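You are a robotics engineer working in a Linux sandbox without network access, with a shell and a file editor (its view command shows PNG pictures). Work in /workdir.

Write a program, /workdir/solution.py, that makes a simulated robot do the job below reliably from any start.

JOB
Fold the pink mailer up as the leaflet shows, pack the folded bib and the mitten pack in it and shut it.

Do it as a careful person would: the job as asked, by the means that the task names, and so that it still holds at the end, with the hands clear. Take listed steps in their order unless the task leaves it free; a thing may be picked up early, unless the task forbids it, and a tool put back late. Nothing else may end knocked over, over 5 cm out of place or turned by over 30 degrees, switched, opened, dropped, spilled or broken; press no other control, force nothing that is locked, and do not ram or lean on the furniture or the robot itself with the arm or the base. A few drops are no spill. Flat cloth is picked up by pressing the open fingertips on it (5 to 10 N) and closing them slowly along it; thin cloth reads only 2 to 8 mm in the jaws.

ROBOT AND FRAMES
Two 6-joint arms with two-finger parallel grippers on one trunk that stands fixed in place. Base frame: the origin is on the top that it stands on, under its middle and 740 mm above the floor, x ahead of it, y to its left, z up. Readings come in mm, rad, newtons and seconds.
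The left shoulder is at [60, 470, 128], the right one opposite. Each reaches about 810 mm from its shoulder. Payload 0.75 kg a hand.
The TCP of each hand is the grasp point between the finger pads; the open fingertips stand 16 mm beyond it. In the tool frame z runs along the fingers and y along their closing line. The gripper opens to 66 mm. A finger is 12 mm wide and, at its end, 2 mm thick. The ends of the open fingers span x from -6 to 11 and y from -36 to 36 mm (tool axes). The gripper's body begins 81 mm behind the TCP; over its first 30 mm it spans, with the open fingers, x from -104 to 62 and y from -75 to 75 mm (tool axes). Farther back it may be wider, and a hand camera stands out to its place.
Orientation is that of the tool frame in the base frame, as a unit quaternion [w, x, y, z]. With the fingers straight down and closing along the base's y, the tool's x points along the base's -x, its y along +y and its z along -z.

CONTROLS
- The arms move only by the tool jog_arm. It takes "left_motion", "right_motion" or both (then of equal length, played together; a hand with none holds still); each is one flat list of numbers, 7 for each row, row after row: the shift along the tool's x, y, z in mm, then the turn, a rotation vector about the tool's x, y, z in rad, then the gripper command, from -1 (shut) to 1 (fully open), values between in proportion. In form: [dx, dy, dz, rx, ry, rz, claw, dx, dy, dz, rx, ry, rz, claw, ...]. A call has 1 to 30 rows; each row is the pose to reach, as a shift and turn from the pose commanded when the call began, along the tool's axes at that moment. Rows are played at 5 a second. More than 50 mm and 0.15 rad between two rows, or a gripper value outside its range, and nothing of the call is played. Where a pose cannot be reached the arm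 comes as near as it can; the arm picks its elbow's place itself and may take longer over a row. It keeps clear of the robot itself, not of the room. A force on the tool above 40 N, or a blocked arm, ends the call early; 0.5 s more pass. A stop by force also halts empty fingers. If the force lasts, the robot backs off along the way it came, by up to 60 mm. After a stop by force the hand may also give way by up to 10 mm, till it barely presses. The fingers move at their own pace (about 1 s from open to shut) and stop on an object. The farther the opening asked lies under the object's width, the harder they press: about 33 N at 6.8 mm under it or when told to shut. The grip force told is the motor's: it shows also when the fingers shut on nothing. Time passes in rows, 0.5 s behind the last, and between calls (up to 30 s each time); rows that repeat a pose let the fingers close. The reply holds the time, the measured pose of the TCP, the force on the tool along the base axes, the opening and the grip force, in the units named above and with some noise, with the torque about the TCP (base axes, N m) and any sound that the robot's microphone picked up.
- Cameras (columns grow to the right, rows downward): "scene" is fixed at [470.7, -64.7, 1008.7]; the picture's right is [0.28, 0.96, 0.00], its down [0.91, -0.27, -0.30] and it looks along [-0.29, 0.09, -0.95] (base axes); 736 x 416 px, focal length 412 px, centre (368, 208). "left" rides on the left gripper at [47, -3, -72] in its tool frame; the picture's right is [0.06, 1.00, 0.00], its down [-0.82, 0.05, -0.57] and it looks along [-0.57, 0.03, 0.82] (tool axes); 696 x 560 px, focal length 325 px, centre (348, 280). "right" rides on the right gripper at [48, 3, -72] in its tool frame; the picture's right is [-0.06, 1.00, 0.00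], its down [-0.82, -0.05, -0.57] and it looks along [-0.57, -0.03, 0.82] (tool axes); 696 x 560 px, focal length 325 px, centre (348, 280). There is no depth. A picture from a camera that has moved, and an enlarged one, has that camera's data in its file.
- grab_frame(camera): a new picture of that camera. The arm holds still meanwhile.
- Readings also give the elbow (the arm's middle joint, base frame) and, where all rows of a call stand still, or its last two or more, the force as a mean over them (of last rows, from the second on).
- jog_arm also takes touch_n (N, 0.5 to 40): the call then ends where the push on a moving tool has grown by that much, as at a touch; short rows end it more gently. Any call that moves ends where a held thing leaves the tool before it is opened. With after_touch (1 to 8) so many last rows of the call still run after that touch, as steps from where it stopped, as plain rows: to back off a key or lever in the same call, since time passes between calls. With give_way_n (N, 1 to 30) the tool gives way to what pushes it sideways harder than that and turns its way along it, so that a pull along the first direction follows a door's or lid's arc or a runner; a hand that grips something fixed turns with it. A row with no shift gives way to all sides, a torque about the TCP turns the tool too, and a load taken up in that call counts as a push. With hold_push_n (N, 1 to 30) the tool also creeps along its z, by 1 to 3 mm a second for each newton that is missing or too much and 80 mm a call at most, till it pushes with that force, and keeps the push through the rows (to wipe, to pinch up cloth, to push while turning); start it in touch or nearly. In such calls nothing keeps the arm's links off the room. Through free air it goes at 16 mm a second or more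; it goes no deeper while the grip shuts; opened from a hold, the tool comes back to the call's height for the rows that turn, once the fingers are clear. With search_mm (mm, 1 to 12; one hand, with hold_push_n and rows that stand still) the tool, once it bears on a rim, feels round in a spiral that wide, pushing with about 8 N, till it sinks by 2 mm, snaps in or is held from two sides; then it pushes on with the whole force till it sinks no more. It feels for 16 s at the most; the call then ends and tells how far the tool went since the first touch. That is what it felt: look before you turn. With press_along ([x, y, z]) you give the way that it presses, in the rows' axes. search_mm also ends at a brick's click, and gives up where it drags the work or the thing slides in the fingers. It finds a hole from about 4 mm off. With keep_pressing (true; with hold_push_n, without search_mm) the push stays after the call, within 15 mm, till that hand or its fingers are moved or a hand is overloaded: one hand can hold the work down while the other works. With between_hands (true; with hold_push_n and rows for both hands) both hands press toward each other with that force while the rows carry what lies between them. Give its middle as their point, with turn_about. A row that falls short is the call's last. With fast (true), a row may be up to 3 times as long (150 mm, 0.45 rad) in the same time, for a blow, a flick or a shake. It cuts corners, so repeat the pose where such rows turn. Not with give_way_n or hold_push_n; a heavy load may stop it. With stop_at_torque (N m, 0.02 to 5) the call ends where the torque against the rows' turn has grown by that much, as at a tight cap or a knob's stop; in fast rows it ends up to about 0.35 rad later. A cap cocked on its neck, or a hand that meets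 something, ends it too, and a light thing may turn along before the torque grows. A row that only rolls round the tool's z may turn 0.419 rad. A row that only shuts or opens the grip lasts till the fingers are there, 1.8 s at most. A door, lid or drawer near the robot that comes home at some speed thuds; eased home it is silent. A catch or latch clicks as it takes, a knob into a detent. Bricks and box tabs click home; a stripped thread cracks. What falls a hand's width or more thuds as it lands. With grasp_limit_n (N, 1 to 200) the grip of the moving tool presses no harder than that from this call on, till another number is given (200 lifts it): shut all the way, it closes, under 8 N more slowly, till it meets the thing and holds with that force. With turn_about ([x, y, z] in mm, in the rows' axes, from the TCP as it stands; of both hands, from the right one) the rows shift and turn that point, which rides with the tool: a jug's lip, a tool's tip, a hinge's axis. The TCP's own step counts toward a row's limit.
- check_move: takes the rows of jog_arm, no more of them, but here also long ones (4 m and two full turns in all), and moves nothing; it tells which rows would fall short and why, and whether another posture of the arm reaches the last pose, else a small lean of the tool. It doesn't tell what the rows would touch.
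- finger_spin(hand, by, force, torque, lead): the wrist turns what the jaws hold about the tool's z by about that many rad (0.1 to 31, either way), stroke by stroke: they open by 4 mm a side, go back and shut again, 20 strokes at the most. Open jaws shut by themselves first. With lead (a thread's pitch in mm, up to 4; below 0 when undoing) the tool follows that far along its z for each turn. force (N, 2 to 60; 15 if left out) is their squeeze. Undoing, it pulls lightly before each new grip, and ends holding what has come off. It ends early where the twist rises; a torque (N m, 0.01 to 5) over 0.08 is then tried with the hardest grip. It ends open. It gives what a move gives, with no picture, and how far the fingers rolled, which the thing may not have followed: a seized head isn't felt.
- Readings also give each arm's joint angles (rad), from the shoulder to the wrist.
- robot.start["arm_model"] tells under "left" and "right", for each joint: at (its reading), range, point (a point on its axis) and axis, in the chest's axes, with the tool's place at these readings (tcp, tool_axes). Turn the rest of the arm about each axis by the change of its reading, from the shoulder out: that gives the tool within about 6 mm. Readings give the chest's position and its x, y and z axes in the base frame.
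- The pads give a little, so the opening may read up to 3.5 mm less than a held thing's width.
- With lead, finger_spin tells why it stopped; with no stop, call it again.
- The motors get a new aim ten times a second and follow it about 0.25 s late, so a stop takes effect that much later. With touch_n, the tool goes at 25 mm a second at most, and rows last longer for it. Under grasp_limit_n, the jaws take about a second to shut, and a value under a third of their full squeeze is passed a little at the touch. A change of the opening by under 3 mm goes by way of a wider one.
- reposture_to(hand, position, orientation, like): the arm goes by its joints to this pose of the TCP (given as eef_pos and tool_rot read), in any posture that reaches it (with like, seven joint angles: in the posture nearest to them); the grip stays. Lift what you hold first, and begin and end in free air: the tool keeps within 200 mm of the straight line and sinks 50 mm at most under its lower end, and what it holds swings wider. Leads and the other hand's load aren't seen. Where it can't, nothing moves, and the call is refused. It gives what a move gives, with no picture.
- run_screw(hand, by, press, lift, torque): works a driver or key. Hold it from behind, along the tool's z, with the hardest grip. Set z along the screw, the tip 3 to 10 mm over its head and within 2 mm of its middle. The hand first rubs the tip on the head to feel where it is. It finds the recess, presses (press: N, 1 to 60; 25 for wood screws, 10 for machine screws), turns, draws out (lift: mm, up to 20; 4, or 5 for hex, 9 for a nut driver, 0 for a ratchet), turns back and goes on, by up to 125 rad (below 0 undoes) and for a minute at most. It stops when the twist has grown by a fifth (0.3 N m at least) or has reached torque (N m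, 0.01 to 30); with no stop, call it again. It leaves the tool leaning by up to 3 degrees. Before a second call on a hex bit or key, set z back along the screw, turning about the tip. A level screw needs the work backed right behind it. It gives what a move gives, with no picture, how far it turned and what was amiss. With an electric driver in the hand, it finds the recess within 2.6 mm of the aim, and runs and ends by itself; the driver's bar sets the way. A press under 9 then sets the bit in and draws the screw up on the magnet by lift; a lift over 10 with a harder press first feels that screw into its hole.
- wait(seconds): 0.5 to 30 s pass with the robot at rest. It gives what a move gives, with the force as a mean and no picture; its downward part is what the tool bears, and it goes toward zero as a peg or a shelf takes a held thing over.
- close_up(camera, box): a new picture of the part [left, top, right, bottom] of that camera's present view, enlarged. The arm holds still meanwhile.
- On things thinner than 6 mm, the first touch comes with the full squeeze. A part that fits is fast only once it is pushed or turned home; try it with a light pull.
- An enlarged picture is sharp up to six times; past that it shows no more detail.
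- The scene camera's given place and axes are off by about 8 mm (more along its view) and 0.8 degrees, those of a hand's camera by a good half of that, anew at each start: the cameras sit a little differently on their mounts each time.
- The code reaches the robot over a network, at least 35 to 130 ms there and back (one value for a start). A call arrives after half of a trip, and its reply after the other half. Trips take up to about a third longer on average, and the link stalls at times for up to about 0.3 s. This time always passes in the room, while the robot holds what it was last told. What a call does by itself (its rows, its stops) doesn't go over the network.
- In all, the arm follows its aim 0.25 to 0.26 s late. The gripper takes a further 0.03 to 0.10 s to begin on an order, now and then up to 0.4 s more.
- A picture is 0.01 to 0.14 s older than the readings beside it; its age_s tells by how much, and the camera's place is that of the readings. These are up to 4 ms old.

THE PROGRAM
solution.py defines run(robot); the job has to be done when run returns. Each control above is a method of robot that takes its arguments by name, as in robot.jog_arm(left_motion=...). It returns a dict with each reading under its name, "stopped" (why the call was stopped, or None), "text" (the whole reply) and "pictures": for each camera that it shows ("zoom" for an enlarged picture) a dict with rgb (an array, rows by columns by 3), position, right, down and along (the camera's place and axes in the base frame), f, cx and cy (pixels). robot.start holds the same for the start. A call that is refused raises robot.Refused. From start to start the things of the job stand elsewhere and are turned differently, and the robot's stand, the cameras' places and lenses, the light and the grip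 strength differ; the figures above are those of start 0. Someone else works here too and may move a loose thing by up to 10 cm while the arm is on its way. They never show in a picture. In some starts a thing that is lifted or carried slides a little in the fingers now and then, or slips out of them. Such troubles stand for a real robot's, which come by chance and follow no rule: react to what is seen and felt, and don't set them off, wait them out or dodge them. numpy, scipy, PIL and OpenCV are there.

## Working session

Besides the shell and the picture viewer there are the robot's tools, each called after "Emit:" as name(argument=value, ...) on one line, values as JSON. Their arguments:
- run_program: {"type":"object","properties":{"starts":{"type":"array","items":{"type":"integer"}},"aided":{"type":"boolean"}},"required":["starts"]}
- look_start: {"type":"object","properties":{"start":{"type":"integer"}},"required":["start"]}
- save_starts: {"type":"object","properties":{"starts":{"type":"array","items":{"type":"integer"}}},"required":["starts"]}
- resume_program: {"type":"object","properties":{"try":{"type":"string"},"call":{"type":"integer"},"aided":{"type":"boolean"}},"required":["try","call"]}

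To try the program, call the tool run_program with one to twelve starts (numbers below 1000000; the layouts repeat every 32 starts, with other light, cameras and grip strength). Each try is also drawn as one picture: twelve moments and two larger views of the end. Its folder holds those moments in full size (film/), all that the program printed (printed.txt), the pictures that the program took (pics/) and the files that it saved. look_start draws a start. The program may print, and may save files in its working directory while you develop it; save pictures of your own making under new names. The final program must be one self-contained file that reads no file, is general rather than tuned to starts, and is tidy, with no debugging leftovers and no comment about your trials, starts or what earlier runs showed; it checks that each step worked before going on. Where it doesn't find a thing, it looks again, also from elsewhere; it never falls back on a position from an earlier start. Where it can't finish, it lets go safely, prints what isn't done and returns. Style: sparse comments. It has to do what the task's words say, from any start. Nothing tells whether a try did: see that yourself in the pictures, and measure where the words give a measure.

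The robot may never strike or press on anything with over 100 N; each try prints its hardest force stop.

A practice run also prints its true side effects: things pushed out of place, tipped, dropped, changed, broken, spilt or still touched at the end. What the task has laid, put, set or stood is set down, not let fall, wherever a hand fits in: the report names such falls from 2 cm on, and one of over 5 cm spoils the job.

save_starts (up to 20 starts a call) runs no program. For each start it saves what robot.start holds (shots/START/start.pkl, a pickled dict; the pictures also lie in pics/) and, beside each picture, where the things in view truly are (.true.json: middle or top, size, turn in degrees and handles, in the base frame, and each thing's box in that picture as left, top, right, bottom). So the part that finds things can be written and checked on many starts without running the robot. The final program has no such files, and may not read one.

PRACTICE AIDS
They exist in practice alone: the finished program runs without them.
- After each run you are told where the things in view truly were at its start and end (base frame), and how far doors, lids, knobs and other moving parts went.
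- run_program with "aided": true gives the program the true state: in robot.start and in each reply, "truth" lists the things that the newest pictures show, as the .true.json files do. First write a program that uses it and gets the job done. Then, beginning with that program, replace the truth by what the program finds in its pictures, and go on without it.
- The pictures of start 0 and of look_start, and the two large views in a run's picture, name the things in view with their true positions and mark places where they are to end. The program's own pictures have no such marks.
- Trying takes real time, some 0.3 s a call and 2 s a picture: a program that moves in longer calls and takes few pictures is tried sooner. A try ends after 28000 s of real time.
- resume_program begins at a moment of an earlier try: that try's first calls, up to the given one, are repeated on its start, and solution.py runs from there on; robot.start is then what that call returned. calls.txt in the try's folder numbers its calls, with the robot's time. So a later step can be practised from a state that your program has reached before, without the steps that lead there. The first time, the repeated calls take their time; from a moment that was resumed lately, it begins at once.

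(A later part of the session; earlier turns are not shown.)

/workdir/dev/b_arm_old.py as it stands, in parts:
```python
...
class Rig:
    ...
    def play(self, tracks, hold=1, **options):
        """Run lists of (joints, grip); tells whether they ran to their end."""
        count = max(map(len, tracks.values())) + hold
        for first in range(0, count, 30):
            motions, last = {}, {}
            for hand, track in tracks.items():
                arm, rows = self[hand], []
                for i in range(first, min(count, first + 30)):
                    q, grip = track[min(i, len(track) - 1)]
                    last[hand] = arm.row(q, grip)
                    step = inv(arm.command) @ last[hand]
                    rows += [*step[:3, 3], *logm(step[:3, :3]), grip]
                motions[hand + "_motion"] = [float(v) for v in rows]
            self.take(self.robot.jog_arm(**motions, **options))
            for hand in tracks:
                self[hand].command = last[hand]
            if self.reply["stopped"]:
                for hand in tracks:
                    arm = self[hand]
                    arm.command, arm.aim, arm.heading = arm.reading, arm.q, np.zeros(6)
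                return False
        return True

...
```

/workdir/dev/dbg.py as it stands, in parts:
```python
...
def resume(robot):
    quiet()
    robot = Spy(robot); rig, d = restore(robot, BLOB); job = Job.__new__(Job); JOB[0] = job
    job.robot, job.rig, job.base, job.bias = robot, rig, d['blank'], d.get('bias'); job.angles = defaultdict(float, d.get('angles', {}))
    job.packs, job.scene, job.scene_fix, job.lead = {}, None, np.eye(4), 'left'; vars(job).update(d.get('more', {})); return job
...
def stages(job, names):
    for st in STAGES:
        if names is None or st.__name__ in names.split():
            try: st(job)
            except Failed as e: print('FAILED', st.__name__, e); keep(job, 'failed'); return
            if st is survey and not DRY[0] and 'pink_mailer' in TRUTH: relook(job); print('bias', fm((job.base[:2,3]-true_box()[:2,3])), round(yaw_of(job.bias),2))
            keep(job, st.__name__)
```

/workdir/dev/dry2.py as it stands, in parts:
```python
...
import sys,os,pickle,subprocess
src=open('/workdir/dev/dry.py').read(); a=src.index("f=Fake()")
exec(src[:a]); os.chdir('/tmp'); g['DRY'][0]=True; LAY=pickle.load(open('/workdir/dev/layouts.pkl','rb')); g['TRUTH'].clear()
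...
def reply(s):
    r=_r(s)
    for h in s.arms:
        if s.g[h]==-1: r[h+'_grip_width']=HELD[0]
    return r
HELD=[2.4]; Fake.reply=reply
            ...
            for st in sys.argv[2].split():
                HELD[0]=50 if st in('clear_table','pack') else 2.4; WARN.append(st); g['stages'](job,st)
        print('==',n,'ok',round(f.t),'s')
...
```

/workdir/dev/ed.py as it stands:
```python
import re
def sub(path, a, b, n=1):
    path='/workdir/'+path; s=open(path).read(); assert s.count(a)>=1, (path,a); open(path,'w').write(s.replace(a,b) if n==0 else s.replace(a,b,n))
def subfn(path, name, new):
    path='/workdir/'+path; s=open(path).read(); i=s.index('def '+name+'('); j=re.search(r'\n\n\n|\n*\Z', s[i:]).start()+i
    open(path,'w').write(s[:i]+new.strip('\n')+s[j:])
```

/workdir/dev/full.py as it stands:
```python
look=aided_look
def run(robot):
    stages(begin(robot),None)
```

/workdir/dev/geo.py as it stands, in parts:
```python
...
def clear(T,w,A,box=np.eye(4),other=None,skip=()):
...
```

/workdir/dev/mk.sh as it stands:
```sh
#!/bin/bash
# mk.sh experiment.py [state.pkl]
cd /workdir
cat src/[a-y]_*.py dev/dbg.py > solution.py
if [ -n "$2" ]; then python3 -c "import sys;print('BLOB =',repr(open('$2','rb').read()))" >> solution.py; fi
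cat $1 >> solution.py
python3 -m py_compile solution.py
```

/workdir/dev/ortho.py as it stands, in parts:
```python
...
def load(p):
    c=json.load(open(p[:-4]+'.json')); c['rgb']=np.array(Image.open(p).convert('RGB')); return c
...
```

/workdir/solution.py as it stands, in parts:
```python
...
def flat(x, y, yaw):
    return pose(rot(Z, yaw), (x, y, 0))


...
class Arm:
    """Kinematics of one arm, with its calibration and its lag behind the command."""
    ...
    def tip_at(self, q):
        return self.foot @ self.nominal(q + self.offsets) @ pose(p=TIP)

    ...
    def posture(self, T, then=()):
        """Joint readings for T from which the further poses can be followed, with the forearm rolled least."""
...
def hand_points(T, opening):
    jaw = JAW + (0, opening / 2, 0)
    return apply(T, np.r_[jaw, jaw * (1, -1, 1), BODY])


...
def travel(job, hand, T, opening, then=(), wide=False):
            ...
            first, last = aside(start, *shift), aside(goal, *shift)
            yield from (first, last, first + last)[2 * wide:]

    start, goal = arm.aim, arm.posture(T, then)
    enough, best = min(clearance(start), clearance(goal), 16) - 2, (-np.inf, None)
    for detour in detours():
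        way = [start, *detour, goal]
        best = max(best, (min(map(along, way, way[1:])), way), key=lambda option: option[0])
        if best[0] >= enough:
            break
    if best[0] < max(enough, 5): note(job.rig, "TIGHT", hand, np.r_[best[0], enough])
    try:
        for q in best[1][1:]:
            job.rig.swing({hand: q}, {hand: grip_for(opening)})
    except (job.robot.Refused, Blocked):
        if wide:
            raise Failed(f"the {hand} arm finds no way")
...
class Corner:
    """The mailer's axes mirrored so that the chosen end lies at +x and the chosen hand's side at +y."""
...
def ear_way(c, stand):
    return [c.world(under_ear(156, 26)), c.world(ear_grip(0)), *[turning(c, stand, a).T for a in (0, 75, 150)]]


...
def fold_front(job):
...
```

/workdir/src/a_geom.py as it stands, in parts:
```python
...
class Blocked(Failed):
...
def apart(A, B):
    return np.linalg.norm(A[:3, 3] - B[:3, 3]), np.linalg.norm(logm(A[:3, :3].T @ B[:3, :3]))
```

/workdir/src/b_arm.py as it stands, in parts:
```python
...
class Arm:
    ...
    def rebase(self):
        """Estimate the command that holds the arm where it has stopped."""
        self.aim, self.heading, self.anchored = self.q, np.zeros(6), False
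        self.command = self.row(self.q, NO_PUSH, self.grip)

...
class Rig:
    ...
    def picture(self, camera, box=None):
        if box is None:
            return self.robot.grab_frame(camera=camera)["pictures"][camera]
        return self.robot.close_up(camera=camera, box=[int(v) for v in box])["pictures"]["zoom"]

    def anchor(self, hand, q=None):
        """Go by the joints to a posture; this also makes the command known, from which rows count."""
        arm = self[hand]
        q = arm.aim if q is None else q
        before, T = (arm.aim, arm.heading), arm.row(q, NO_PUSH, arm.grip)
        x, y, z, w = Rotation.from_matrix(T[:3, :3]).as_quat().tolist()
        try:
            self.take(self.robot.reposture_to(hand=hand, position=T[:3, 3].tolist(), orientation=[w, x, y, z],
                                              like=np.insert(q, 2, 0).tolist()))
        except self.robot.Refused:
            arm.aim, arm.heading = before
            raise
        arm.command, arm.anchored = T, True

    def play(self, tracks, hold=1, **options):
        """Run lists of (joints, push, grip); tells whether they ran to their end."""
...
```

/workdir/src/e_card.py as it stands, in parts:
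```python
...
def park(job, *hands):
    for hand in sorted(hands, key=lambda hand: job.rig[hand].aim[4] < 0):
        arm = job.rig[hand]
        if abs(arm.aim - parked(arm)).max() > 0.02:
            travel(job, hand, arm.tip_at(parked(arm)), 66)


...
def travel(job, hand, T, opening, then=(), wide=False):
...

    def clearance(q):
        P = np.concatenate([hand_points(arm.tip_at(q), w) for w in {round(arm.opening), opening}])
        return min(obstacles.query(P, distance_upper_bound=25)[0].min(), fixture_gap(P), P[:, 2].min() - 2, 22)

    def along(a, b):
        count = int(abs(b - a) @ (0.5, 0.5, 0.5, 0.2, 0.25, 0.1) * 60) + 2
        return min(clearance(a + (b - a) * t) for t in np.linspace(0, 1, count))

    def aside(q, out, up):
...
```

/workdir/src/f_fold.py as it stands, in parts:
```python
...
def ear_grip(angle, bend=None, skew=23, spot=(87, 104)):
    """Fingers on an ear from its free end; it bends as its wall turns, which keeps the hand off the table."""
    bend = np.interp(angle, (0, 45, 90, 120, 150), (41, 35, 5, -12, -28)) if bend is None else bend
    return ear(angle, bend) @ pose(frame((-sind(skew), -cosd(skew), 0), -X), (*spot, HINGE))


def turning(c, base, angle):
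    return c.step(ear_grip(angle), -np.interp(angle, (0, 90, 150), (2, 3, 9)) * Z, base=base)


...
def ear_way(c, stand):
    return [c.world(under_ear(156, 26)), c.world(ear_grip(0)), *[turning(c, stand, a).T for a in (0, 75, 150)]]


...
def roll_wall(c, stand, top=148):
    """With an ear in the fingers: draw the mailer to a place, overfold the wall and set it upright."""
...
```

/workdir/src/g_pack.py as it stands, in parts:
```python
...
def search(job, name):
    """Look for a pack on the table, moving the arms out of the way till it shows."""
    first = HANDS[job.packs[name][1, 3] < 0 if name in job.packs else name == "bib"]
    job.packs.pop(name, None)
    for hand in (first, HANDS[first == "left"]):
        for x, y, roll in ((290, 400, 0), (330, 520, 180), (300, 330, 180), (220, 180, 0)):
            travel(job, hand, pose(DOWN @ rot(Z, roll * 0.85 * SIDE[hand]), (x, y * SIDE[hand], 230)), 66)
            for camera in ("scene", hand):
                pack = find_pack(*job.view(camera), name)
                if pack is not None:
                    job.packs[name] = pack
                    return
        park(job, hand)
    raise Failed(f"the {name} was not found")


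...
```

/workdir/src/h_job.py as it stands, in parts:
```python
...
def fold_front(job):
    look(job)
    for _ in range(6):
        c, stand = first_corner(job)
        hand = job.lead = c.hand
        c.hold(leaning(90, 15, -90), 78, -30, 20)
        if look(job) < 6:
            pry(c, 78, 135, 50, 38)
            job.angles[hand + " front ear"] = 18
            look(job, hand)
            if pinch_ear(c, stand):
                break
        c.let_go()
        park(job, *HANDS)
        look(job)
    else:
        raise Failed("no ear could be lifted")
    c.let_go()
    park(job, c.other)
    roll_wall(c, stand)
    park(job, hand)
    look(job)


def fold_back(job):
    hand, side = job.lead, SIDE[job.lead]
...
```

```bash
cd /workdir; timeout 570 python3 dev/dry2.py "[0,8]" "fold_front fold_back fold_sides" 2>&1 | tail -40
```

```text
== 0 ok 439 s
fold_front
fold_back
fold_sides
== 8 ok 458 s
fold_front
fold_back
fold_sides
```

```bash
cd /workdir; python3 - <<'E'
import sys; sys.path.insert(0,'/workdir/dev')
from ed import *
sub('src/g_pack.py','HANDS[job.packs[name][1, 3] < 0 if name in job.packs else name == "bib"]','HANDS[int(job.packs[name][1, 3] < 0 if name in job.packs else name == "bib")]')
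sub('dev/dry2.py',"HELD[0]=50 if","job.packs.clear() if st=='clear_table' else 0; HELD[0]=50 if")
E
dev/mk.sh dev/full.py runs/049_start0/fold_back.pkl; timeout 550 python3 dev/dry2.py "[0,10,17,21]" "clear_table" 2>&1 | tail -30; cat > dev/r1.py <<'E'
def run(robot):
    job = resume(robot); job.scene = job.rig.picture('scene'); stages(job, "fold_sides pack fold_lid shut")
E
```

```text
== 0 ok 51 s
clear_table
== 10 ok 50 s
clear_table
== 17 ok 41 s
clear_table
== 21 ok 54 s
clear_table
```

```bash
cd /workdir; dev/mk.sh dev/full.py
```

```text
(no output)
```

Emit:
run_program(starts=[10,17,21,8], aided=true)

```text
start 10: the program crashed; ended at 291 s after 129 calls; force stops 1, the hardest at 40 N; side effects: gift box front is still touched; gift box right back ear is still touched; gift box left inner is still touched; picture: runs/051_start10/film.png
truly, at the start (base frame, mm): pink mailer middle [240.0, -73.0, 2.0], turned 95.0 degrees; folded bib middle [122.0, -329.0, 9.0], turned 80.0 degrees; pink mailer inside top [236.0, -73.0, 3.0], turned 95.0 degrees; mitten pack middle [44.0, 333.0, 9.0], turned -168.0 degrees; pink mailer right front ear middle [313.0, 43.0, 2.0], turned to -0.0 degrees (shut 90.0, open 0.0); pink mailer front wall middle [324.0, -65.0, 2.0], turned to 0.0 degrees (shut 90.0, open 0.0); pink mailer right outer wall middle [228.0, 47.0, 2.0], turned to -0.0 degrees (shut 90.0, open 0.0); pink mailer right wall top middle [225.0, 81.0, 2.0], turned to 0.0 degrees (shut 90.0, open 0.0); pink mailer right inner wall middle [222.0, 115.0, 2.0], turned to 0.0 degrees (shut 90.0, open 0.0); pink mailer left front ear middle [334.0, -173.0, 2.0], turned to -0.0 degrees (shut 90.0, open 0.0); pink mailer left outer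 wall middle [251.0, -192.0, 2.0], turned to -0.0 degrees (shut 90.0, open 0.0); pink mailer left wall top middle [254.0, -227.0, 2.0], turned to 0.0 degrees (shut 90.0, open 0.0); pink mailer left inner wall middle [257.0, -261.0, 2.0], turned to 0.0 degrees (shut 90.0, open 0.0); pink mailer right back ear middle [146.0, 27.0, 2.0], turned to 0.0 degrees (shut 90.0, open 0.0); pink mailer left back ear middle [166.0, -189.0, 2.0], turned to 0.0 degrees (shut 90.0, open 0.0); pink mailer back wall middle [154.0, -81.0, 2.0], turned to -0.0 degrees (shut 90.0, open 0.0)
truly, at the end (base frame, mm): pink mailer middle [195.0, -45.0, 35.0], turned 134.0 degrees; folded bib middle [235.0, -452.0, 9.0], turned 0.0 degrees; pink mailer inside top [192.0, -48.0, 36.0], turned 134.0 degrees; mitten pack middle [227.0, 452.0, 9.0], turned 1.0 degrees; pink mailer left inner wall middle [324.0, -179.0, 26.0], turned to 18.7 degrees (shut 90.0, open 0.0); pink mailer front wall middle [232.0, -11.0, 72.0], turned to 88.3 degrees (shut 90.0, open 0.0); pink mailer left wall top middle [302.0, -154.0, 17.0], turned to 11.4 degrees (shut 90.0, open 0.0); pink mailer left outer wall middle [278.0, -130.0, 24.0], turned to -9.8 degrees (shut 90.0, open 0.0); pink mailer right front ear middle [159.0, 69.0, 77.0], turned to -7.4 degrees (shut 90.0, open 0.0); pink mailer left front ear middle [307.0, -89.0, 66.0], turned to 1.5 degrees (shut 90.0, open 0.0); pink mailer right outer wall middle [111.0, 40.0, 40.0], turned to 0.2 degrees (shut 90.0, open 0.0); pink mailer left back ear middle [210.0, -181.0, 20.0], turned to 1.3 degrees (shut 90.0, open 0.0); pink mailer right wall top middle [87.0, 65.0, 42.0], turned to 0.1 degrees (shut 90.0, open 0.0); pink mailer back wall middle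 [133.0, -104.0, 24.0], turned to 0.2 degrees (shut 90.0, open 0.0); pink mailer right back ear middle [59.0, -25.0, 28.0], turned to -4.4 degrees (shut 90.0, open 0.0); pink mailer right inner wall middle [63.0, 90.0, 44.0], turned to -0.1 degrees (shut 90.0, open 0.0)
truly, parts that move: pink mailer right front ear turns from 90 (shut) to 0 (open) degrees: -0 at the start, -20.4 to -0 on the way, -7.4 at the end; pink mailer front wall turns from 90 (shut) to 0 (open) degrees: 0 at the start, 0 to 145.6 on the way, 88.3 at the end; pink mailer right outer wall turns from 90 (shut) to 0 (open) degrees: -0 at the start, -0 to 0.9 on the way, 0.2 at the end; pink mailer right wall top turns from 90 (shut) to 0 (open) degrees: 0 at the start, 0 to 0.1 on the way, 0.1 at the end; pink mailer right inner wall turns from 90 (shut) to 0 (open) degrees: 0 at the start, -0.1 to 0 on the way, -0.1 at the end; pink mailer left front ear turns from 90 (shut) to 0 (open) degrees: -0 at the start, -26.8 to 40.3 on the way, 1.5 at the end; pink mailer left outer wall turns from 90 (shut) to 0 (open) degrees: -0 at the start, -11.2 to 2.8 on the way, -9.8 at the end; pink mailer left wall top turns from 90 (shut) to 0 (open) degrees: 0 at the start, -2.4 to 13.6 on the way, 11.4 at the end
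Traceback (most recent call last):
  File "solution.py", line 1581, in run
    stages(begin(robot),None)
    ~~~~~~^^^^^^^^^^^^^^^^^^^
  File "solution.py", line 1575, in stages
    try: st(job)
         ~~^^^^^
  File "solution.py", line 1399, in fold_back
    if pinch_ear(c, stand, [front.step(crease_x(-280, 6) @ seat), front.step(seat), front.step(seat, CLAMP_PUSH)]):
       ~~~~~~~~~^^^^^^^^^^^^^^^^^^^^^^^^^^^^^^^^^^^^^^^^^^^^^^^^^^^^^^^^^^^^^^^^^^^^^^^^^^^^^^^^^^^^^^^^^^^^^^^^^^
  File "solution.py", line 913, in pinch_ear
    c.move(50, under_ear(150, 6), under_ear(145, 4.5))
    ~~~~~~^^^^^^^^^^^^^^^^^^^^^^^^^^^^^^^^^^^^^^^^^^^^
  File "solution.py", line 823, in move
    self.both(speed, {hand or self.hand: [s if isinstance(s, Step) else self.step(s) for s in steps]}, hold)
    ~~~~~~~~~^^^^^^^^^^^^^^^^^^^^^^^^^^^^^^^^^^^^^^^^^^^^^^^^^^^^^^^^^^^^^^^^^^^^^^^^^^^^^^^^^^^^^^^^^^^^^^^
  File "solution.py", line 819, in both
    if not self.rig.move(speed, hold, **paths):
           ~~~~~~~~~~~~~^^^^^^^^^^^^^^^^^^^^^^
  File "solution.py", line 345, in move
    return self.play(tracks, hold, **options)
           ~~~~~~~~~^^^^^^^^^^^^^^^^^^^^^^^^^
  File "solution.py", line 1516, in _logged
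    r = _play(s, tracks, *a, **k)
  File "solution.py", line 319, in play
    return self.play(rest, hold, **options)
           ~~~~~~~~~^^^^^^^^^^^^^^^^^^^^^^^
  File "solution.py", line 1516, in _logged
    r = _play(s, tracks, *a, **k)
  File "solution.py", line 308, in play
    self.take(self.robot.jog_arm(**motions, **options))
              ~~~~~~~~~~~~~~~~~~^^^^^^^^^^^^^^^^^^^^^^
  File "solution.py", line 1485, in f
    def f(**k): s.calls += 1; return s.note(getattr(s._r, n)(**k))
                                            ~~~~~~~~~~~~~~~~^^^^^
Refused: row 1 steps farther than a row can; nothing moved

start 17: the simulator could not run this start; take another

start 21: the simulator could not run this start; take another

start 8: the simulator could not run this start; take another
```

```bash
cd /workdir; ls runs | tail -5; cut -c1-220 runs/051_start10/log.txt; for s in 17 21 8; do echo == $s; tail -5 runs/051_start$s/log.txt | cut -c1-200; done
```

```text
050_start0
051_start10
051_start17
051_start21
051_start8
#39 calibrated 8.0,8.0,2.7 | fol:122,-329,9,80,t0 mit:44,333,9,-168,t0 B240,-73,2 5°
#40 scene 9.2,0.1,0.0 | 
bias -4.1,-0.3 -0.07
saved survey at call 40
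#47 seen bib r -141,-247,87 e -1,0,-1 P 0,0,0 F4/3 116.7,-326.6,78.5 | 
#49 seen bib r -141,-242,36 e 0,1,0 P 0,0,0 F3/2 117.4,-326.6,79.0 | 
#51 gripped r -140,-242,7 e 0,-1,-1 P 0,0,0 F2/4 w51 | fol:123,-329,9,80,t0
#52 carried r -38,-377,7 e -1,-1,0 P 0,0,0 F2/2 w51 | fol:235,-452,10,0,t0
#64 drawn l -123,372,68 e 0,-1,1 P 0,0,0 F3/2 | fol:235,-452,9,0,t0 mit:81,291,9,-168,t0
#67 seen mitten pack l -122,378,87 e 0,0,0 P 0,0,0 F2/2 78.4,291.8,12.0 | 
#69 seen mitten pack l -125,377,36 e -1,0,0 P 0,0,0 F3/1 78.4,290.5,11.5 | 
#71 gripped l -126,376,6 e -1,-1,0 P 0,0,0 F6/1 w49 | mit:81,289,9,-168,t0
#73 carried l 39,524,7 e 1,0,1 P 0,0,0 F6/1 w49 | mit:227,452,9,1,t0
saved clear_table at call 76
#77 look | 
#81 look | B240,-74,2
#85 pry r 78,-102,12 e 0,0,-1 P 0,13,0 F24/21 -0.1,133.7,0.1 | B240,-73,2
#87 pried r 78,-92,42 e -1,0,1 P 0,10,-8 F24/13 | Lfront_ear=39
#92 look | Lfront_ear=18
#96 under r 87,-99,14 e -2,-1,2 P 0,0,0 F21/10 w35 | Lfront_ear=20
#97 pinched r 87,-99,14 e -1,-1,0 P 0,0,0 F21/5 w2 | Lfront_ear=40
#103 rolled r 31,-102,26 e 2,-3,0 P 0,0,-9 F3/7 w2 | B208,-1,4 10° t1 Lback_ear=1 Lfront_ear=-27 Llid_wing=1 Louter=2 Rfront_ear=-20 front=146
#110 look | B207,-1,2 11° Lfront_ear=2 Louter=0 Rfront_ear=-7 front=84
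saved fold_front at call 110
#113 clamped l 54,30,32 e 0,-3,0 P 0,0,0 F3/1 w2 | B205,-2,2 front=90
  relook off 5.2,-3.5 0.1
#115 look | B220,-49,2 46°
   STOP stopped (right hand): the force on the tool passed its limit at 40 N (the readings are from after the stop); the commanded pose is now the measured on
#118 lifted l 49,30,67 e -6,2,4 P 0,0,0 F6/3 w2 | B209,-51,36 45° t5 Linner=11 Louter=-10 Ltop=9
#121 under r -87,-99,14 e 139,-96,-5 P 0,0,0 F15/25 w36 | B208,-44,2 49° Lfront_ear=1 Linner=3 Ltop=2 front=92
  relook off 8.7,-14.0 2.0
#125 look | B204,-45,2 44° Lfront_ear=2 Linner=9 Louter=3 Ltop=10 front=90
#127 lifted l 49,30,67 e -3,0,6 P 0,0,0 F7/4 w2 | B196,-45,35 t6 Linner=17 Louter=-10 Ltop=14 Rback_ear=-3 back=-1
   STOP stopped in row 3 (right hand): the held thing left the tool; the commanded pose is now the measured one
== 17
#282 look | B214,3,2 back=84
saved rightTrue at call 282
saved fold_sides at call 282
#285 seen bib r -40,-454,86 e 1,0,1 P 0,0,0 F3/5 234.8,-454.0,0.5 | 
#287 seen bib r -36,-456,36 e 1,0,1 P 0,0,0 F1/3 234.9,-453.8,0.2 | 
== 21
#274 pressed r 10,-83,67 e -1,1,1 P 0,0,-8 F10/13 w31 | Lback_ear=90 Linner=79 Louter=50 Ltop=40
#275 pressed r 10,-83,67 e -1,3,0 P 0,0,-14 F9/17 w31 | Lback_ear=94 Louter=51
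#276 pressed r 10,-83,67 e -1,3,0 P 0,0,-20 F10/21 w31 | Lback_ear=95 Linner=80 Ltop=39
#277 pressed r 10,-83,67 e -1,3,-1 P 0,0,-26 F9/25 w31 | Lback_ear=97 Linner=81
#278 clicks 0.0 | Lback_ear=92 Linner=70 Louter=49 Ltop=36
== 8
#277 pressed r 10,-83,67 e 1,2,0 P 0,0,-26 F8/24 w30 | Lback_ear=94 Linner=82 Ltop=37 Rfront_ear=89
#278 clicks 0.0 | Lback_ear=92 Linner=70 Louter=48 Ltop=36
#285 look | B210,5,2 Ltop=35 Router=40 front=84
saved rightTrue at call 285
saved fold_sides at call 285
```

View /workdir/runs/051_start10/film.png

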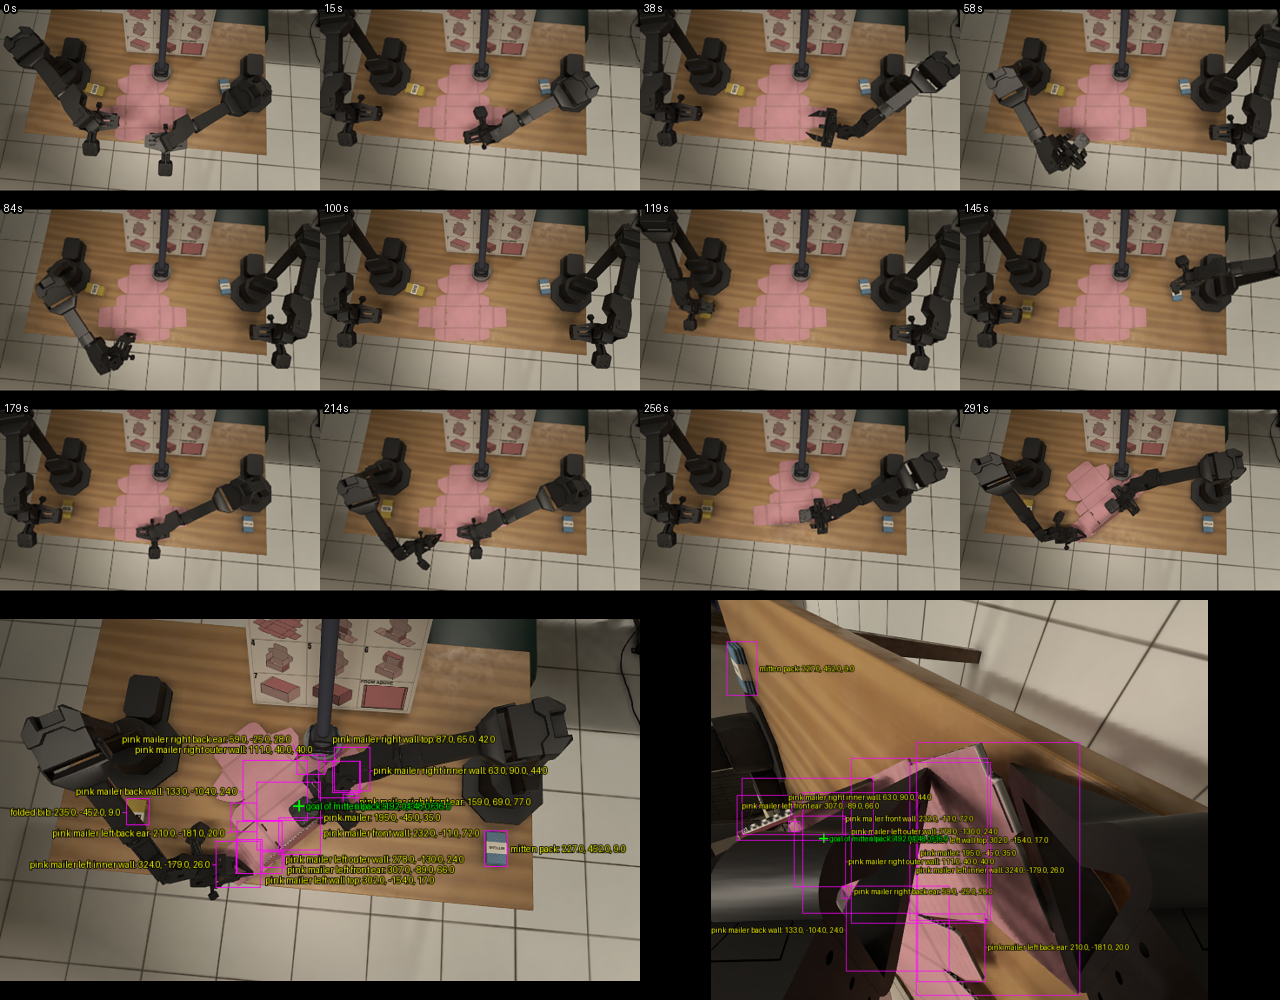

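```bash
cd /workdir; df -h . /tmp | cat; free -m; du -sh runs; for s in 17 21 8; do ls -lt --time-style=full-iso runs/051_start$s | head -4; done; sed -n 112,120p runs/051_start10/calls.txt | cut -c1-330
```

```text
Filesystem      Size  Used Avail Use% Mounted on
/dev/vda        252G  2.1G   80G   3% /
/dev/vda        252G  2.1G   80G   3% /
               total        used        free      shared  buff/cache   available
Mem:            3991         296        3762          13         115        3695
Swap:              0           0           0
561M	runs
total 28592
-rw-r--r-- 1 agent agent    5789 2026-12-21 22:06:32.646206997 +0000 log.txt
drwxr-xr-x 2 agent agent    4096 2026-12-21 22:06:30.810282399 +0000 pics
-rw-r--r-- 1 agent agent   19412 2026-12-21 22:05:29.691972264 +0000 fold_sides.pkl
total 27656
-rw-r--r-- 1 agent agent    6032 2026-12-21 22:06:32.286206976 +0000 log.txt
-rw-r--r-- 1 agent agent 2095067 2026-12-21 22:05:11.918498010 +0000 look271.pkl
drwxr-xr-x 2 agent agent    4096 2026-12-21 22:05:11.897996426 +0000 pics
total 30428
-rw-r--r-- 1 agent agent   20629 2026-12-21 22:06:31.600370813 +0000 fold_sides.pkl
-rw-r--r-- 1 agent agent    6286 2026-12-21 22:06:31.600370813 +0000 log.txt
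-rw-r--r-- 1 agent agent   20629 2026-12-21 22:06:31.598394906 +0000 rightTrue.pkl
112 257.6 s jog_arm
113 260.2 s jog_arm
114 263.4 s jog_arm
115 263.6 s close_up
116 268.3 s reposture_to
117 269.7 s jog_arm
118 271.5 s jog_arm
119 273.2 s jog_arm
120 276.2 s jog_arm
```

```bash
cd /workdir; for s in 17 21 8; do echo == $s; grep -E "STOP|TXT|TIGHT|over|home|pinched . 10|pressed . 10,-?8[4-9]|eased|opened|clicks|drawn|relook" runs/051_start$s/log.txt | cut -c1-190; done
```

```text
== 17
  relook off 4.6,-1.1 2.6
  relook off 14.5,11.6 11.6
  relook off 2.8,-2.3 1.0
  relook off 2.8,2.3 -1.0
#218 over l 10,70,47 e 0,0,1 P 0,0,-2 F4/9 | B214,-2,2 Rback_ear=92 Rinner=30 Router=90 Rtop=64 back=81
   STOP stopped in row 15 (left hand): the held thing left the tool; the commanded pose is now the measured one
#220 home l 10,85,31 e -1,2,0 P 0,0,0 F6/11 w9 | Rback_ear=90 Rfront_ear=90 Rinner=114 Rtop=66 back=82
#221 pinched l 10,85,31 e -1,2,0 P 0,0,0 F1/11 w9 | 
#222 pressed l 10,85,16 e -1,2,-4 P 0,0,-22 F22/10 w9 | Rinner=107 Rtop=73
#223 eased l 10,85,12 e -1,3,-1 P 0,0,-6 F14/10 w9 | Rinner=105 Rtop=75
#224 opened l 10,85,12 e -3,5,-9 P 0,0,-6 F2/9 w30 | Rinner=106 Rtop=73
   TXT ['heard: click, click']
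#235 clicks 2.0 | Rinner=97 Rtop=83
#258 over r 10,-70,47 e 0,0,0 P 0,0,-2 F9/4 | Lback_ear=91 Linner=12 Louter=90 Ltop=80
   STOP stopped in row 16 (right hand): the held thing left the tool; the commanded pose is now the measured one
#260 home r 10,-85,31 e -2,3,0 P 0,0,0 F8/5 w10 | B214,2,2 Lback_ear=90 Lfront_ear=90 Linner=110 Ltop=70
#261 pinched r 10,-85,31 e -2,2,0 P 0,0,0 F8/3 w9 | 
   TXT ['heard: click, click']
#262 pressed r 10,-85,16 e -2,2,-7 P 0,0,-22 F10/17 w9 | Linner=99 Ltop=82
#263 eased r 10,-85,9 e -3,2,-1 P 0,0,-6 F7/13 w9 | 
#264 opened r 10,-85,9 e -3,2,-1 P 0,0,-6 F6/2 w30 | B214,3,2 Ltop=81
  relook off 1.6,-3.2 0.0
#275 clicks 2.0 | Lback_ear=89 Ltop=88
== 21
#59 drawn r -262,-425,68 e 0,0,0 P 0,0,0 F2/3 | fol:253,-521,9,76,t0
  relook off -3.7,5.1 -2.4
  relook off 15.6,10.6 11.6
  relook off 2.8,-2.3 1.0
  relook off 2.8,2.3 -1.0
#225 over l 10,70,47 e 0,1,0 P 0,0,-2 F4/9 | Rback_ear=94 Rinner=24 Router=90 Rtop=70
#226 home l 10,85,31 e 0,1,-2 P 0,0,0 F6/8 w10 | B207,-2,4 -6° t2 Rback_ear=90 Rfront_ear=90 Rinner=110 Rtop=69 back=81 front=91
#227 pinched l 10,85,31 e 0,1,-2 P 0,0,0 F3/7 w9 | Rinner=111
#228 pressed l 10,85,16 e -1,2,-10 P 0,0,-22 F12/8 w9 | B207,-3,2 Rinner=110 Rtop=70 back=82 front=90
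#229 eased l 10,85,6 e -1,2,-1 P 0,0,-6 F12/8 w9 | Rinner=109 Rtop=71
#230 opened l 10,85,6 e -1,3,-4 P 0,0,-6 F8/10 w29 | Rback_ear=89 Rinner=104 Router=89 Rtop=67
#240 clicks 0.0 | -6° Rback_ear=91 Rinner=65 Router=48 Rtop=40 back=83
  relook off 0.5,-3.4 -0.4
#263 over r 10,-70,47 e 0,-1,-1 P 0,0,-2 F12/3 | B211,5,2 Lback_ear=96 Linner=29 Louter=90 Ltop=67
#264 home r 10,-85,31 e 0,0,-3 P 0,0,0 F10/6 w10 | B210,5,4 t2 Lback_ear=90 Lfront_ear=90 Linner=114 Ltop=63 back=79 front=91
#265 pinched r 10,-85,31 e 0,0,-3 P 0,0,0 F11/7 w10 | Linner=115 Ltop=62
#266 pressed r 10,-85,16 e -1,-2,-5 P 0,0,-22 F11/19 w8 | B210,5,2 Linner=118 Ltop=61 back=80
#267 eased r 10,-85,11 e -1,-2,0 P 0,0,-6 F11/12 w8 | Linner=117 Ltop=62 back=81
#268 opened r 10,-85,11 e -1,-2,0 P 0,0,-6 F11/2 w30 | Lback_ear=89 Linner=110 Ltop=59
#278 clicks 0.0 | Lback_ear=92 Linner=70 Louter=49 Ltop=36
== 8
  relook off 7.9,1.3 -3.5
  relook off 2.7,-2.9 0.5
  relook off 13.6,-11.3 -10.5
  relook off 4.9,1.4 -1.0
  relook off 2.2,-2.3 -0.5
#222 over l 10,70,47 e -1,1,-1 P 0,0,-2 F3/7 | Rback_ear=94 Rinner=27 Router=90 Rtop=70 back=79
   STOP stopped in row 16 (left hand): the held thing left the tool; the commanded pose is now the measured one
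#224 home l 10,85,31 e -1,-2,-2 P 0,0,0 F7/7 w9 | B212,-4,2 Rback_ear=90 Rfront_ear=90 Rinner=119 Rtop=60 back=80
#225 pinched l 10,85,31 e -1,-2,-2 P 0,0,0 F8/7 w8 | B212,-5,2
#226 pressed l 10,85,16 e -1,-1,-10 P 0,0,-22 F15/8 w9 | B211,-5,2 Louter=0 Rinner=116 Rtop=63 back=81
#227 eased l 10,85,6 e -1,-1,-2 P 0,0,-6 F12/6 w9 | Rinner=115 Rtop=65
#228 opened l 10,85,6 e -1,4,-3 P 0,0,-6 F16/5 w28 | B212,-6,2 Rinner=114 Rtop=63
  relook off 0.7,3.1 0.0
#239 clicks 0.0 | Rback_ear=91 Rinner=70 Router=48 Rtop=37
  relook off 1.1,-3.2 -0.5
#263 over r 10,-70,47 e 2,-1,1 P 0,0,-2 F10/4 | Lback_ear=95 Linner=27 Louter=90 Ltop=66
#264 home r 10,-85,31 e 0,0,-2 P 0,0,0 F10/6 w12 | B212,3,4 6° t2 Lback_ear=90 Lfront_ear=90 Linner=114 Ltop=62 back=79 front=91
#265 pinched r 10,-85,31 e 0,0,-2 P 0,0,0 F8/5 w11 | Ltop=61
#266 pressed r 10,-85,16 e -1,-2,-9 P 0,0,-22 F9/15 w9 | B212,3,2 7° Linner=119 back=80
#267 eased r 10,-85,7 e -1,-2,-1 P 0,0,-6 F10/12 w9 | Linner=118 back=81
#268 opened r 10,-85,7 e -1,-1,-5 P 0,0,-6 F8/4 w30 | Lback_ear=89 Linner=111 Ltop=58
#278 clicks 0.0 | Lback_ear=92 Linner=70 Louter=48 Ltop=36
```

```bash
cd /workdir; cat > /tmp/t.py <<'E'
import runpy,pickle,numpy as np
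G=runpy.run_path('/workdir/solution.py'); globals().update(G)
for run in ('051_start10','051_start8'):
    d=pickle.load(open(f'runs/{run}/fold_front.pkl','rb'))
    a=Arm.__new__(Arm); vars(a).update(d['arms']['right'])
    class J: pass
    j=J(); j.base=flat(220,-49,46); j.rig={'right':a}
    c=Corner(j,'right',-1); first,*then=ear_way(c,flat(222,-48,46))
    q=a.posture(first,then); print(np.degrees(a.aim),np.degrees(q), a.errors)
    for t in np.linspace(0,1,11):
        T=a.tip_at(a.aim+(q-a.aim)*t); print(T[:3,3].round(),hand_points(T,66)[:,2].min().round(),end=' | ')
    print()
p=pickle.load(open('runs/051_start10/look125.pkl','rb')); print(p['hands']['right'][0].round(2))
E
python3 /tmp/t.py
```

```text
[ 19.3 -21.5 108.2  -4.5  91.7  20.5] [  26.9   17.8  117.7 -137.2  -75.3  -44.2] [  0.4  -3.    0.9   0.1  -0.2  -1.9  -0.1   0.4   4.5   1.6  -3.1  -4.6  -2.3 -12.5   0.2  -0.   -0.1]
[ 290. -400.  230.] 230.0 | [ 367. -423.  217.] 209.0 | [ 438. -432.  220.] 204.0 | [ 499. -418.  231.] 207.0 | [ 542. -378.  238.] 208.0 | [ 559. -318.  231.] 199.0 | [ 547. -251.  205.] 172.0 | [ 503. -195.  161.] 131.0 | [ 434. -165.  111.] 83.0 | [ 350. -169.   66.] 40.0 | [ 268. -206.   40.] 14.0 | 
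[ 14.8 -22.2 108.8   3.2  94.   16. ] [  23.3   17.   118.8 -130.1  -73.7  -47.6] [ 0.1  2.2  0.2 -0.3 -0.2  0.9  0.3 -0.2 -2.8 -0.6 -0.3 -1.2  4.   1.5 -0.1 -0.   0.2]
[ 290. -400.  230.] 230.0 | [ 366. -425.  217.] 209.0 | [ 437. -436.  221.] 204.0 | [ 498. -423.  232.] 207.0 | [ 542. -383.  239.] 209.0 | [ 561. -323.  231.] 199.0 | [ 549. -255.  205.] 172.0 | [ 506. -198.  161.] 130.0 | [ 436. -166.  110.] 82.0 | [ 351. -169.   65.] 39.0 | [ 268. -206.   40.] 14.0 | 
[[   0.9    0.3   -0.1  353.9]
 [   0.3   -0.7    0.7 -161.2]
 [   0.1   -0.7   -0.7   22.9]
 [   0.     0.     0.     1. ]]
```

```bash
cd /workdir; python3 - <<'E'
import sys; sys.path.insert(0,'/workdir/dev')
from ed import *
sub('src/b_arm.py','''        arm.command, arm.anchored = T, True
''','''        if self.reply["stopped"]:
            arm.rebase()
            raise Blocked("an arm was stopped on its way")
        arm.command, arm.anchored = T, True
''')
sub('src/b_arm.py','''                    return self.play(rest, hold, **options)
''','''                    if all(np.less(apart(self[hand].tip, self[hand].tip_at(rest[hand][0][0])), (25, 0.1)).all() for hand in tracks):
                        return self.play(rest, hold, **options)
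''')
sub('src/e_card.py','''    def clearance(q):
        P = np.concatenate([hand_points(arm.tip_at(q), w) for w in {round(arm.opening), opening}])
''','''    def clearance(q, sink=0):
        P = np.concatenate([hand_points(arm.tip_at(q), w) for w in {round(arm.opening), opening}]) - sink * Z
''')
sub('src/e_card.py','''        return min(clearance(a + (b - a) * t) for t in np.linspace(0, 1, count))
''','''        sinks = (0, 50) if a[4] * b[4] < 0.05 else (0,)  # the hand may sink while its wrist turns over
        return min(clearance(a + (b - a) * t, sink) for t in np.linspace(0, 1, count) for sink in sinks)
''')
sub('src/f_fold.py','''(0, 45, 90, 120, 150), (41, 35, 5, -12, -28))''','''(0, 45, 90, 120, 160), (41, 35, 5, -12, -33))''')
sub('src/f_fold.py','''np.interp(angle, (0, 90, 150), (2, 3, 9))''','''np.interp(angle, (0, 90, 148, 158), (2, 3, 9, 14))''')
sub('src/f_fold.py','''for a in (0, 75, 150)]]''','''for a in (0, 75, 158)]]''')
sub('src/h_job.py','''    park(job, c.other)
    roll_wall(c, stand)
    park(job, hand)
    look(job)


def fold_sides''','''    park(job, c.other)
    roll_wall(c, stand, 158)
    park(job, hand)
    look(job)


def fold_sides''')
E
cat > dev/r1.py <<'E'
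def run(robot):
    job = resume(robot); job.scene = job.rig.picture('scene'); stages(job, "fold_back fold_sides pack fold_lid shut")
E
dev/mk.sh dev/r1.py runs/051_start10/fold_front.pkl; K="" timeout 570 python3 dev/dry2.py "[10]" "fold_front fold_back" 2>&1 | tail -40;  timeout 400 python3 dev/dry2.py "[0]" "clear_table fold_front fold_back fold_sides pack fold_lid shut" 2>&1 | tail -40
```

```text
== 10 packs.clear() if st=='clear_table' else 0; HELD[0]=50 if st in('clear_table','pack') else 2.4; WARN.append(st); g['stages'](job,st)
                                                                                                                        ~~~~~~~~~~~^^^^^^^^
  File "/workdir/solution.py", line 1580, in stages
    try: st(job)
         ~~^^^^^
  File "/workdir/solution.py", line 1374, in fold_front
    look(job)
    ^^^^
NameError: name 'look' is not defined. Did you mean: 'relook'?

fold_front
== 0 packs.clear() if st=='clear_table' else 0; HELD[0]=50 if st in('clear_table','pack') else 2.4; WARN.append(st); g['stages'](job,st)
                                                                                                                        ~~~~~~~~~~~^^^^^^^^
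  File "/workdir/solution.py", line 1580, in stages
    try: st(job)
         ~~^^^^^
  File "/workdir/solution.py", line 1374, in fold_front
    look(job)
    ^^^^
NameError: name 'look' is not defined. Did you mean: 'relook'?

clear_table
fold_front
```

```bash
cd /workdir; echo "look=aided_look" >> dev/dbg.py; dev/mk.sh dev/r1.py runs/051_start10/fold_front.pkl; (K="" timeout 570 python3 dev/dry2.py "[10]" "fold_front fold_back" 2>&1 | tail -40 > /tmp/o1 &  timeout 500 python3 dev/dry2.py "[0]" "clear_table fold_front fold_back fold_sides pack fold_lid shut" 2>&1 | tail -40 > /tmp/o2; wait); cat /tmp/o1 /tmp/o2
```

```text
== 10 ok 145 s
fold_front
#23 move ['right'] Lfront_ear/rail:4
fold_back
#58 swing ['right']  limit j5 5
== 0 ok 712 s
#36 TIGHT l 78,115,62 e -1,2,0 P 0,0,0 F0/0 -38.4,9.6 | 
clear_table
fold_front
fold_back
fold_sides
pack
fold_lid
shut
```

```bash
cd /workdir; cp solution.py /tmp/sol.bak; sed -i 's/^        if best\[0\] >= enough:/        if job.robot.calls==36: print("TIGHT",len(detour),[round(along(a,b)) for a,b in zip(way,way[1:])],[np.degrees(q).round().tolist() for q in way][-2:],file=__import__("sys").stderr)\n&/' solution.py; timeout 500 python3 dev/dry2.py "[0]" "clear_table fold_front" 2>&1 | cut -c1-200| tail -24; cp /tmp/sol.bak solution.py
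```

```text
TIGHT 0 [-38] [[62.0, -10.0, 134.0, -5.0, 37.0, 94.0], [66.0, -16.0, 163.0, 22.0, -16.0, 71.0]]
TIGHT 1 [22, -38] [[62.0, -15.0, 128.0, -4.0, 48.0, 94.0], [66.0, -16.0, 163.0, 22.0, -16.0, 71.0]]
TIGHT 1 [-2, -38] [[66.0, -30.0, 158.0, 111.0, -6.0, -19.0], [66.0, -16.0, 163.0, 22.0, -16.0, 71.0]]
TIGHT 2 [22, 12, -38] [[66.0, -30.0, 158.0, 111.0, -6.0, -19.0], [66.0, -16.0, 163.0, 22.0, -16.0, 71.0]]
TIGHT 1 [22, -38] [[54.0, -25.0, 136.0, -0.0, 49.0, 84.0], [66.0, -16.0, 163.0, 22.0, -16.0, 71.0]]
TIGHT 1 [8, -38] [[49.0, -46.0, 165.0, 25.0, 14.0, 56.0], [66.0, -16.0, 163.0, 22.0, -16.0, 71.0]]
TIGHT 2 [22, 8, -38] [[49.0, -46.0, 165.0, 25.0, 14.0, 56.0], [66.0, -16.0, 163.0, 22.0, -16.0, 71.0]]
TIGHT 1 [22, -38] [[62.0, -19.0, 117.0, -4.0, 62.0, 93.0], [66.0, -16.0, 163.0, 22.0, -16.0, 71.0]]
TIGHT 1 [22, -38] [[65.0, -40.0, 148.0, -19.0, 25.0, 109.0], [66.0, -16.0, 163.0, 22.0, -16.0, 71.0]]
TIGHT 2 [22, 22, -38] [[65.0, -40.0, 148.0, -19.0, 25.0, 109.0], [66.0, -16.0, 163.0, 22.0, -16.0, 71.0]]
TIGHT 1 [22, -38] [[48.0, -33.0, 130.0, 1.0, 64.0, 78.0], [66.0, -16.0, 163.0, 22.0, -16.0, 71.0]]
TIGHT 1 [15, -38] [[32.0, -60.0, 157.0, 27.0, 41.0, 48.0], [66.0, -16.0, 163.0, 22.0, -16.0, 71.0]]
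TIGHT 2 [22, 15, -38] [[32.0, -60.0, 157.0, 27.0, 41.0, 48.0], [66.0, -16.0, 163.0, 22.0, -16.0, 71.0]]
TIGHT 1 [22, -38] [[61.0, -19.0, 98.0, -4.0, 81.0, 92.0], [66.0, -16.0, 163.0, 22.0, -16.0, 71.0]]
TIGHT 1 [22, -38] [[65.0, -43.0, 130.0, -11.0, 45.0, 100.0], [66.0, -16.0, 163.0, 22.0, -16.0, 71.0]]
TIGHT 2 [22, 22, -38] [[65.0, -43.0, 130.0, -11.0, 45.0, 100.0], [66.0, -16.0, 163.0, 22.0, -16.0, 71.0]]
TIGHT 1 [22, -38] [[28.0, -42.0, 123.0, 8.0, 82.0, 59.0], [66.0, -16.0, 163.0, 22.0, -16.0, 71.0]]
TIGHT 1 [19, -38] [[-30.0, -60.0, 146.0, 47.0, 91.0, 3.0], [66.0, -16.0, 163.0, 22.0, -16.0, 71.0]]
TIGHT 2 [22, 19, -38] [[-30.0, -60.0, 146.0, 47.0, 91.0, 3.0], [66.0, -16.0, 163.0, 22.0, -16.0, 71.0]]
== 0 ok 128 s
#36 TIGHT l 78,115,62 e -1,2,0 P 0,0,0 F0/0 -38.4,9.6 | 
clear_table
fold_front
```

```bash
cd /workdir; python3 - <<'E'
import sys; sys.path.insert(0,'/workdir/dev')
from ed import *
sub('src/e_card.py','sinks = (0, 50) if','sinks = (0, min(50, 12 * abs(b - a).max() ** 2)) if')
E
dev/mk.sh dev/r1.py runs/051_start10/fold_front.pkl; timeout 500 python3 dev/dry2.py "[0,10]" "fold_front fold_back" 2>&1 | cut -c1-200| tail -24
```

```text
== 0 ok 144 s
#13 TIGHT l 78,115,62 e -2,2,0 P 0,0,0 F0/0 5.6,9.6 | 
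fold_front
fold_back
== 10 ok 145 s
fold_front
fold_back
#58 swing ['right']  limit j5 5
```

Emit:
resume_program(try="051_start10", call=110, aided=true)

```text
start 10: the program ran to its end; ended at 999 s after 303 calls; force stops 0; side effects: none; picture: runs/052_start10/film.png
truly, at the start (base frame, mm): pink mailer middle [240.0, -73.0, 2.0], turned 95.0 degrees; folded bib middle [122.0, -329.0, 9.0], turned 80.0 degrees; pink mailer inside top [236.0, -73.0, 3.0], turned 95.0 degrees; mitten pack middle [44.0, 333.0, 9.0], turned -168.0 degrees; pink mailer right front ear middle [313.0, 43.0, 2.0], turned to -0.0 degrees (shut 90.0, open 0.0); pink mailer front wall middle [324.0, -65.0, 2.0], turned to 0.0 degrees (shut 90.0, open 0.0); pink mailer right outer wall middle [228.0, 47.0, 2.0], turned to -0.0 degrees (shut 90.0, open 0.0); pink mailer right wall top middle [225.0, 81.0, 2.0], turned to 0.0 degrees (shut 90.0, open 0.0); pink mailer right inner wall middle [222.0, 115.0, 2.0], turned to 0.0 degrees (shut 90.0, open 0.0); pink mailer left front ear middle [334.0, -173.0, 2.0], turned to -0.0 degrees (shut 90.0, open 0.0); pink mailer left outer wall middle [251.0, -192.0, 2.0], turned to -0.0 degrees (shut 90.0, open 0.0); pink mailer left wall top middle [254.0, -227.0, 2.0], turned to 0.0 degrees (shut 90.0, open 0.0); pink mailer left inner wall middle [257.0, -261.0, 2.0], turned to 0.0 degrees (shut 90.0, open 0.0); pink mailer right back ear middle [146.0, 27.0, 2.0], turned to 0.0 degrees (shut 90.0, open 0.0); pink mailer left back ear middle [166.0, -189.0, 2.0], turned to 0.0 degrees (shut 90.0, open 0.0); pink mailer back wall middle [154.0, -81.0, 2.0], turned to -0.0 degrees (shut 90.0, open 0.0)
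truly, at the end (base frame, mm): mitten pack middle [273.0, -12.0, 29.0], turned -82.0 degrees; pink mailer left lid wing middle [292.0, -87.0, 94.0], turned to 92.8 degrees (shut 90.0, open 0.0); pink mailer left wall top middle [297.0, -96.0, 65.0], turned to 88.1 degrees (shut 90.0, open 0.0); pink mailer left outer wall middle [297.0, -99.0, 33.0], turned to 89.6 degrees (shut 90.0, open 0.0); pink mailer right lid wing middle [274.0, 63.0, 94.0], turned to 93.7 degrees (shut 90.0, open 0.0); pink mailer left back ear middle [267.0, -99.0, 31.0], turned to 89.5 degrees (shut 90.0, open 0.0); pink mailer left inner wall middle [296.0, -92.0, 34.0], turned to 91.2 degrees (shut 90.0, open 0.0); pink mailer right wall top middle [276.0, 73.0, 65.0], turned to 83.8 degrees (shut 90.0, open 0.0); pink mailer left front ear middle [330.0, -92.0, 34.0], turned to 89.8 degrees (shut 90.0, open 0.0); pink mailer right outer wall middle [275.0, 77.0, 33.0], turned to 89.6 degrees (shut 90.0, open 0.0); pink mailer right inner wall middle [276.0, 69.0, 34.0], turned to 95.6 degrees (shut 90.0, open 0.0); pink mailer tuck flap middle [321.0, -7.0, 145.0], turned to 66.8 degrees (shut 90.0, open 0.0); pink mailer lid middle [264.0, -14.0, 108.0], turned to 33.7 degrees (shut 90.0, open 0.0); pink mailer back wall middle [233.0, -18.0, 33.0], turned to 91.2 degrees (shut 90.0, open 0.0)
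truly, parts that move: pink mailer right front ear turns from 90 (shut) to 0 (open) degrees: -0 at the start, -19.9 to 159.3 on the way, 89.8 at the end; pink mailer front wall turns from 90 (shut) to 0 (open) degrees: 0 at the start, 0 to 145.4 on the way, 83.3 at the end; pink mailer right outer wall turns from 90 (shut) to 0 (open) degrees: -0 at the start, -0 to 90.5 on the way, 89.6 at the end; pink mailer right wall top turns from 90 (shut) to 0 (open) degrees: 0 at the start, 0 to 84.2 on the way, 83.8 at the end; pink mailer right inner wall turns from 90 (shut) to 0 (open) degrees: 0 at the start, -0.1 to 113.5 on the way, 95.6 at the end; pink mailer left front ear turns from 90 (shut) to 0 (open) degrees: -0 at the start, -26.3 to 159.2 on the way, 89.8 at the end; pink mailer left outer wall turns from 90 (shut) to 0 (open) degrees: -0 at the start, -0 to 90.5 on the way, 89.6 at the end; pink mailer left wall top turns from 90 (shut) to 0 (open) degrees: 0 at the start, 0 to 89.2 on the way, 88.1 at the end
```

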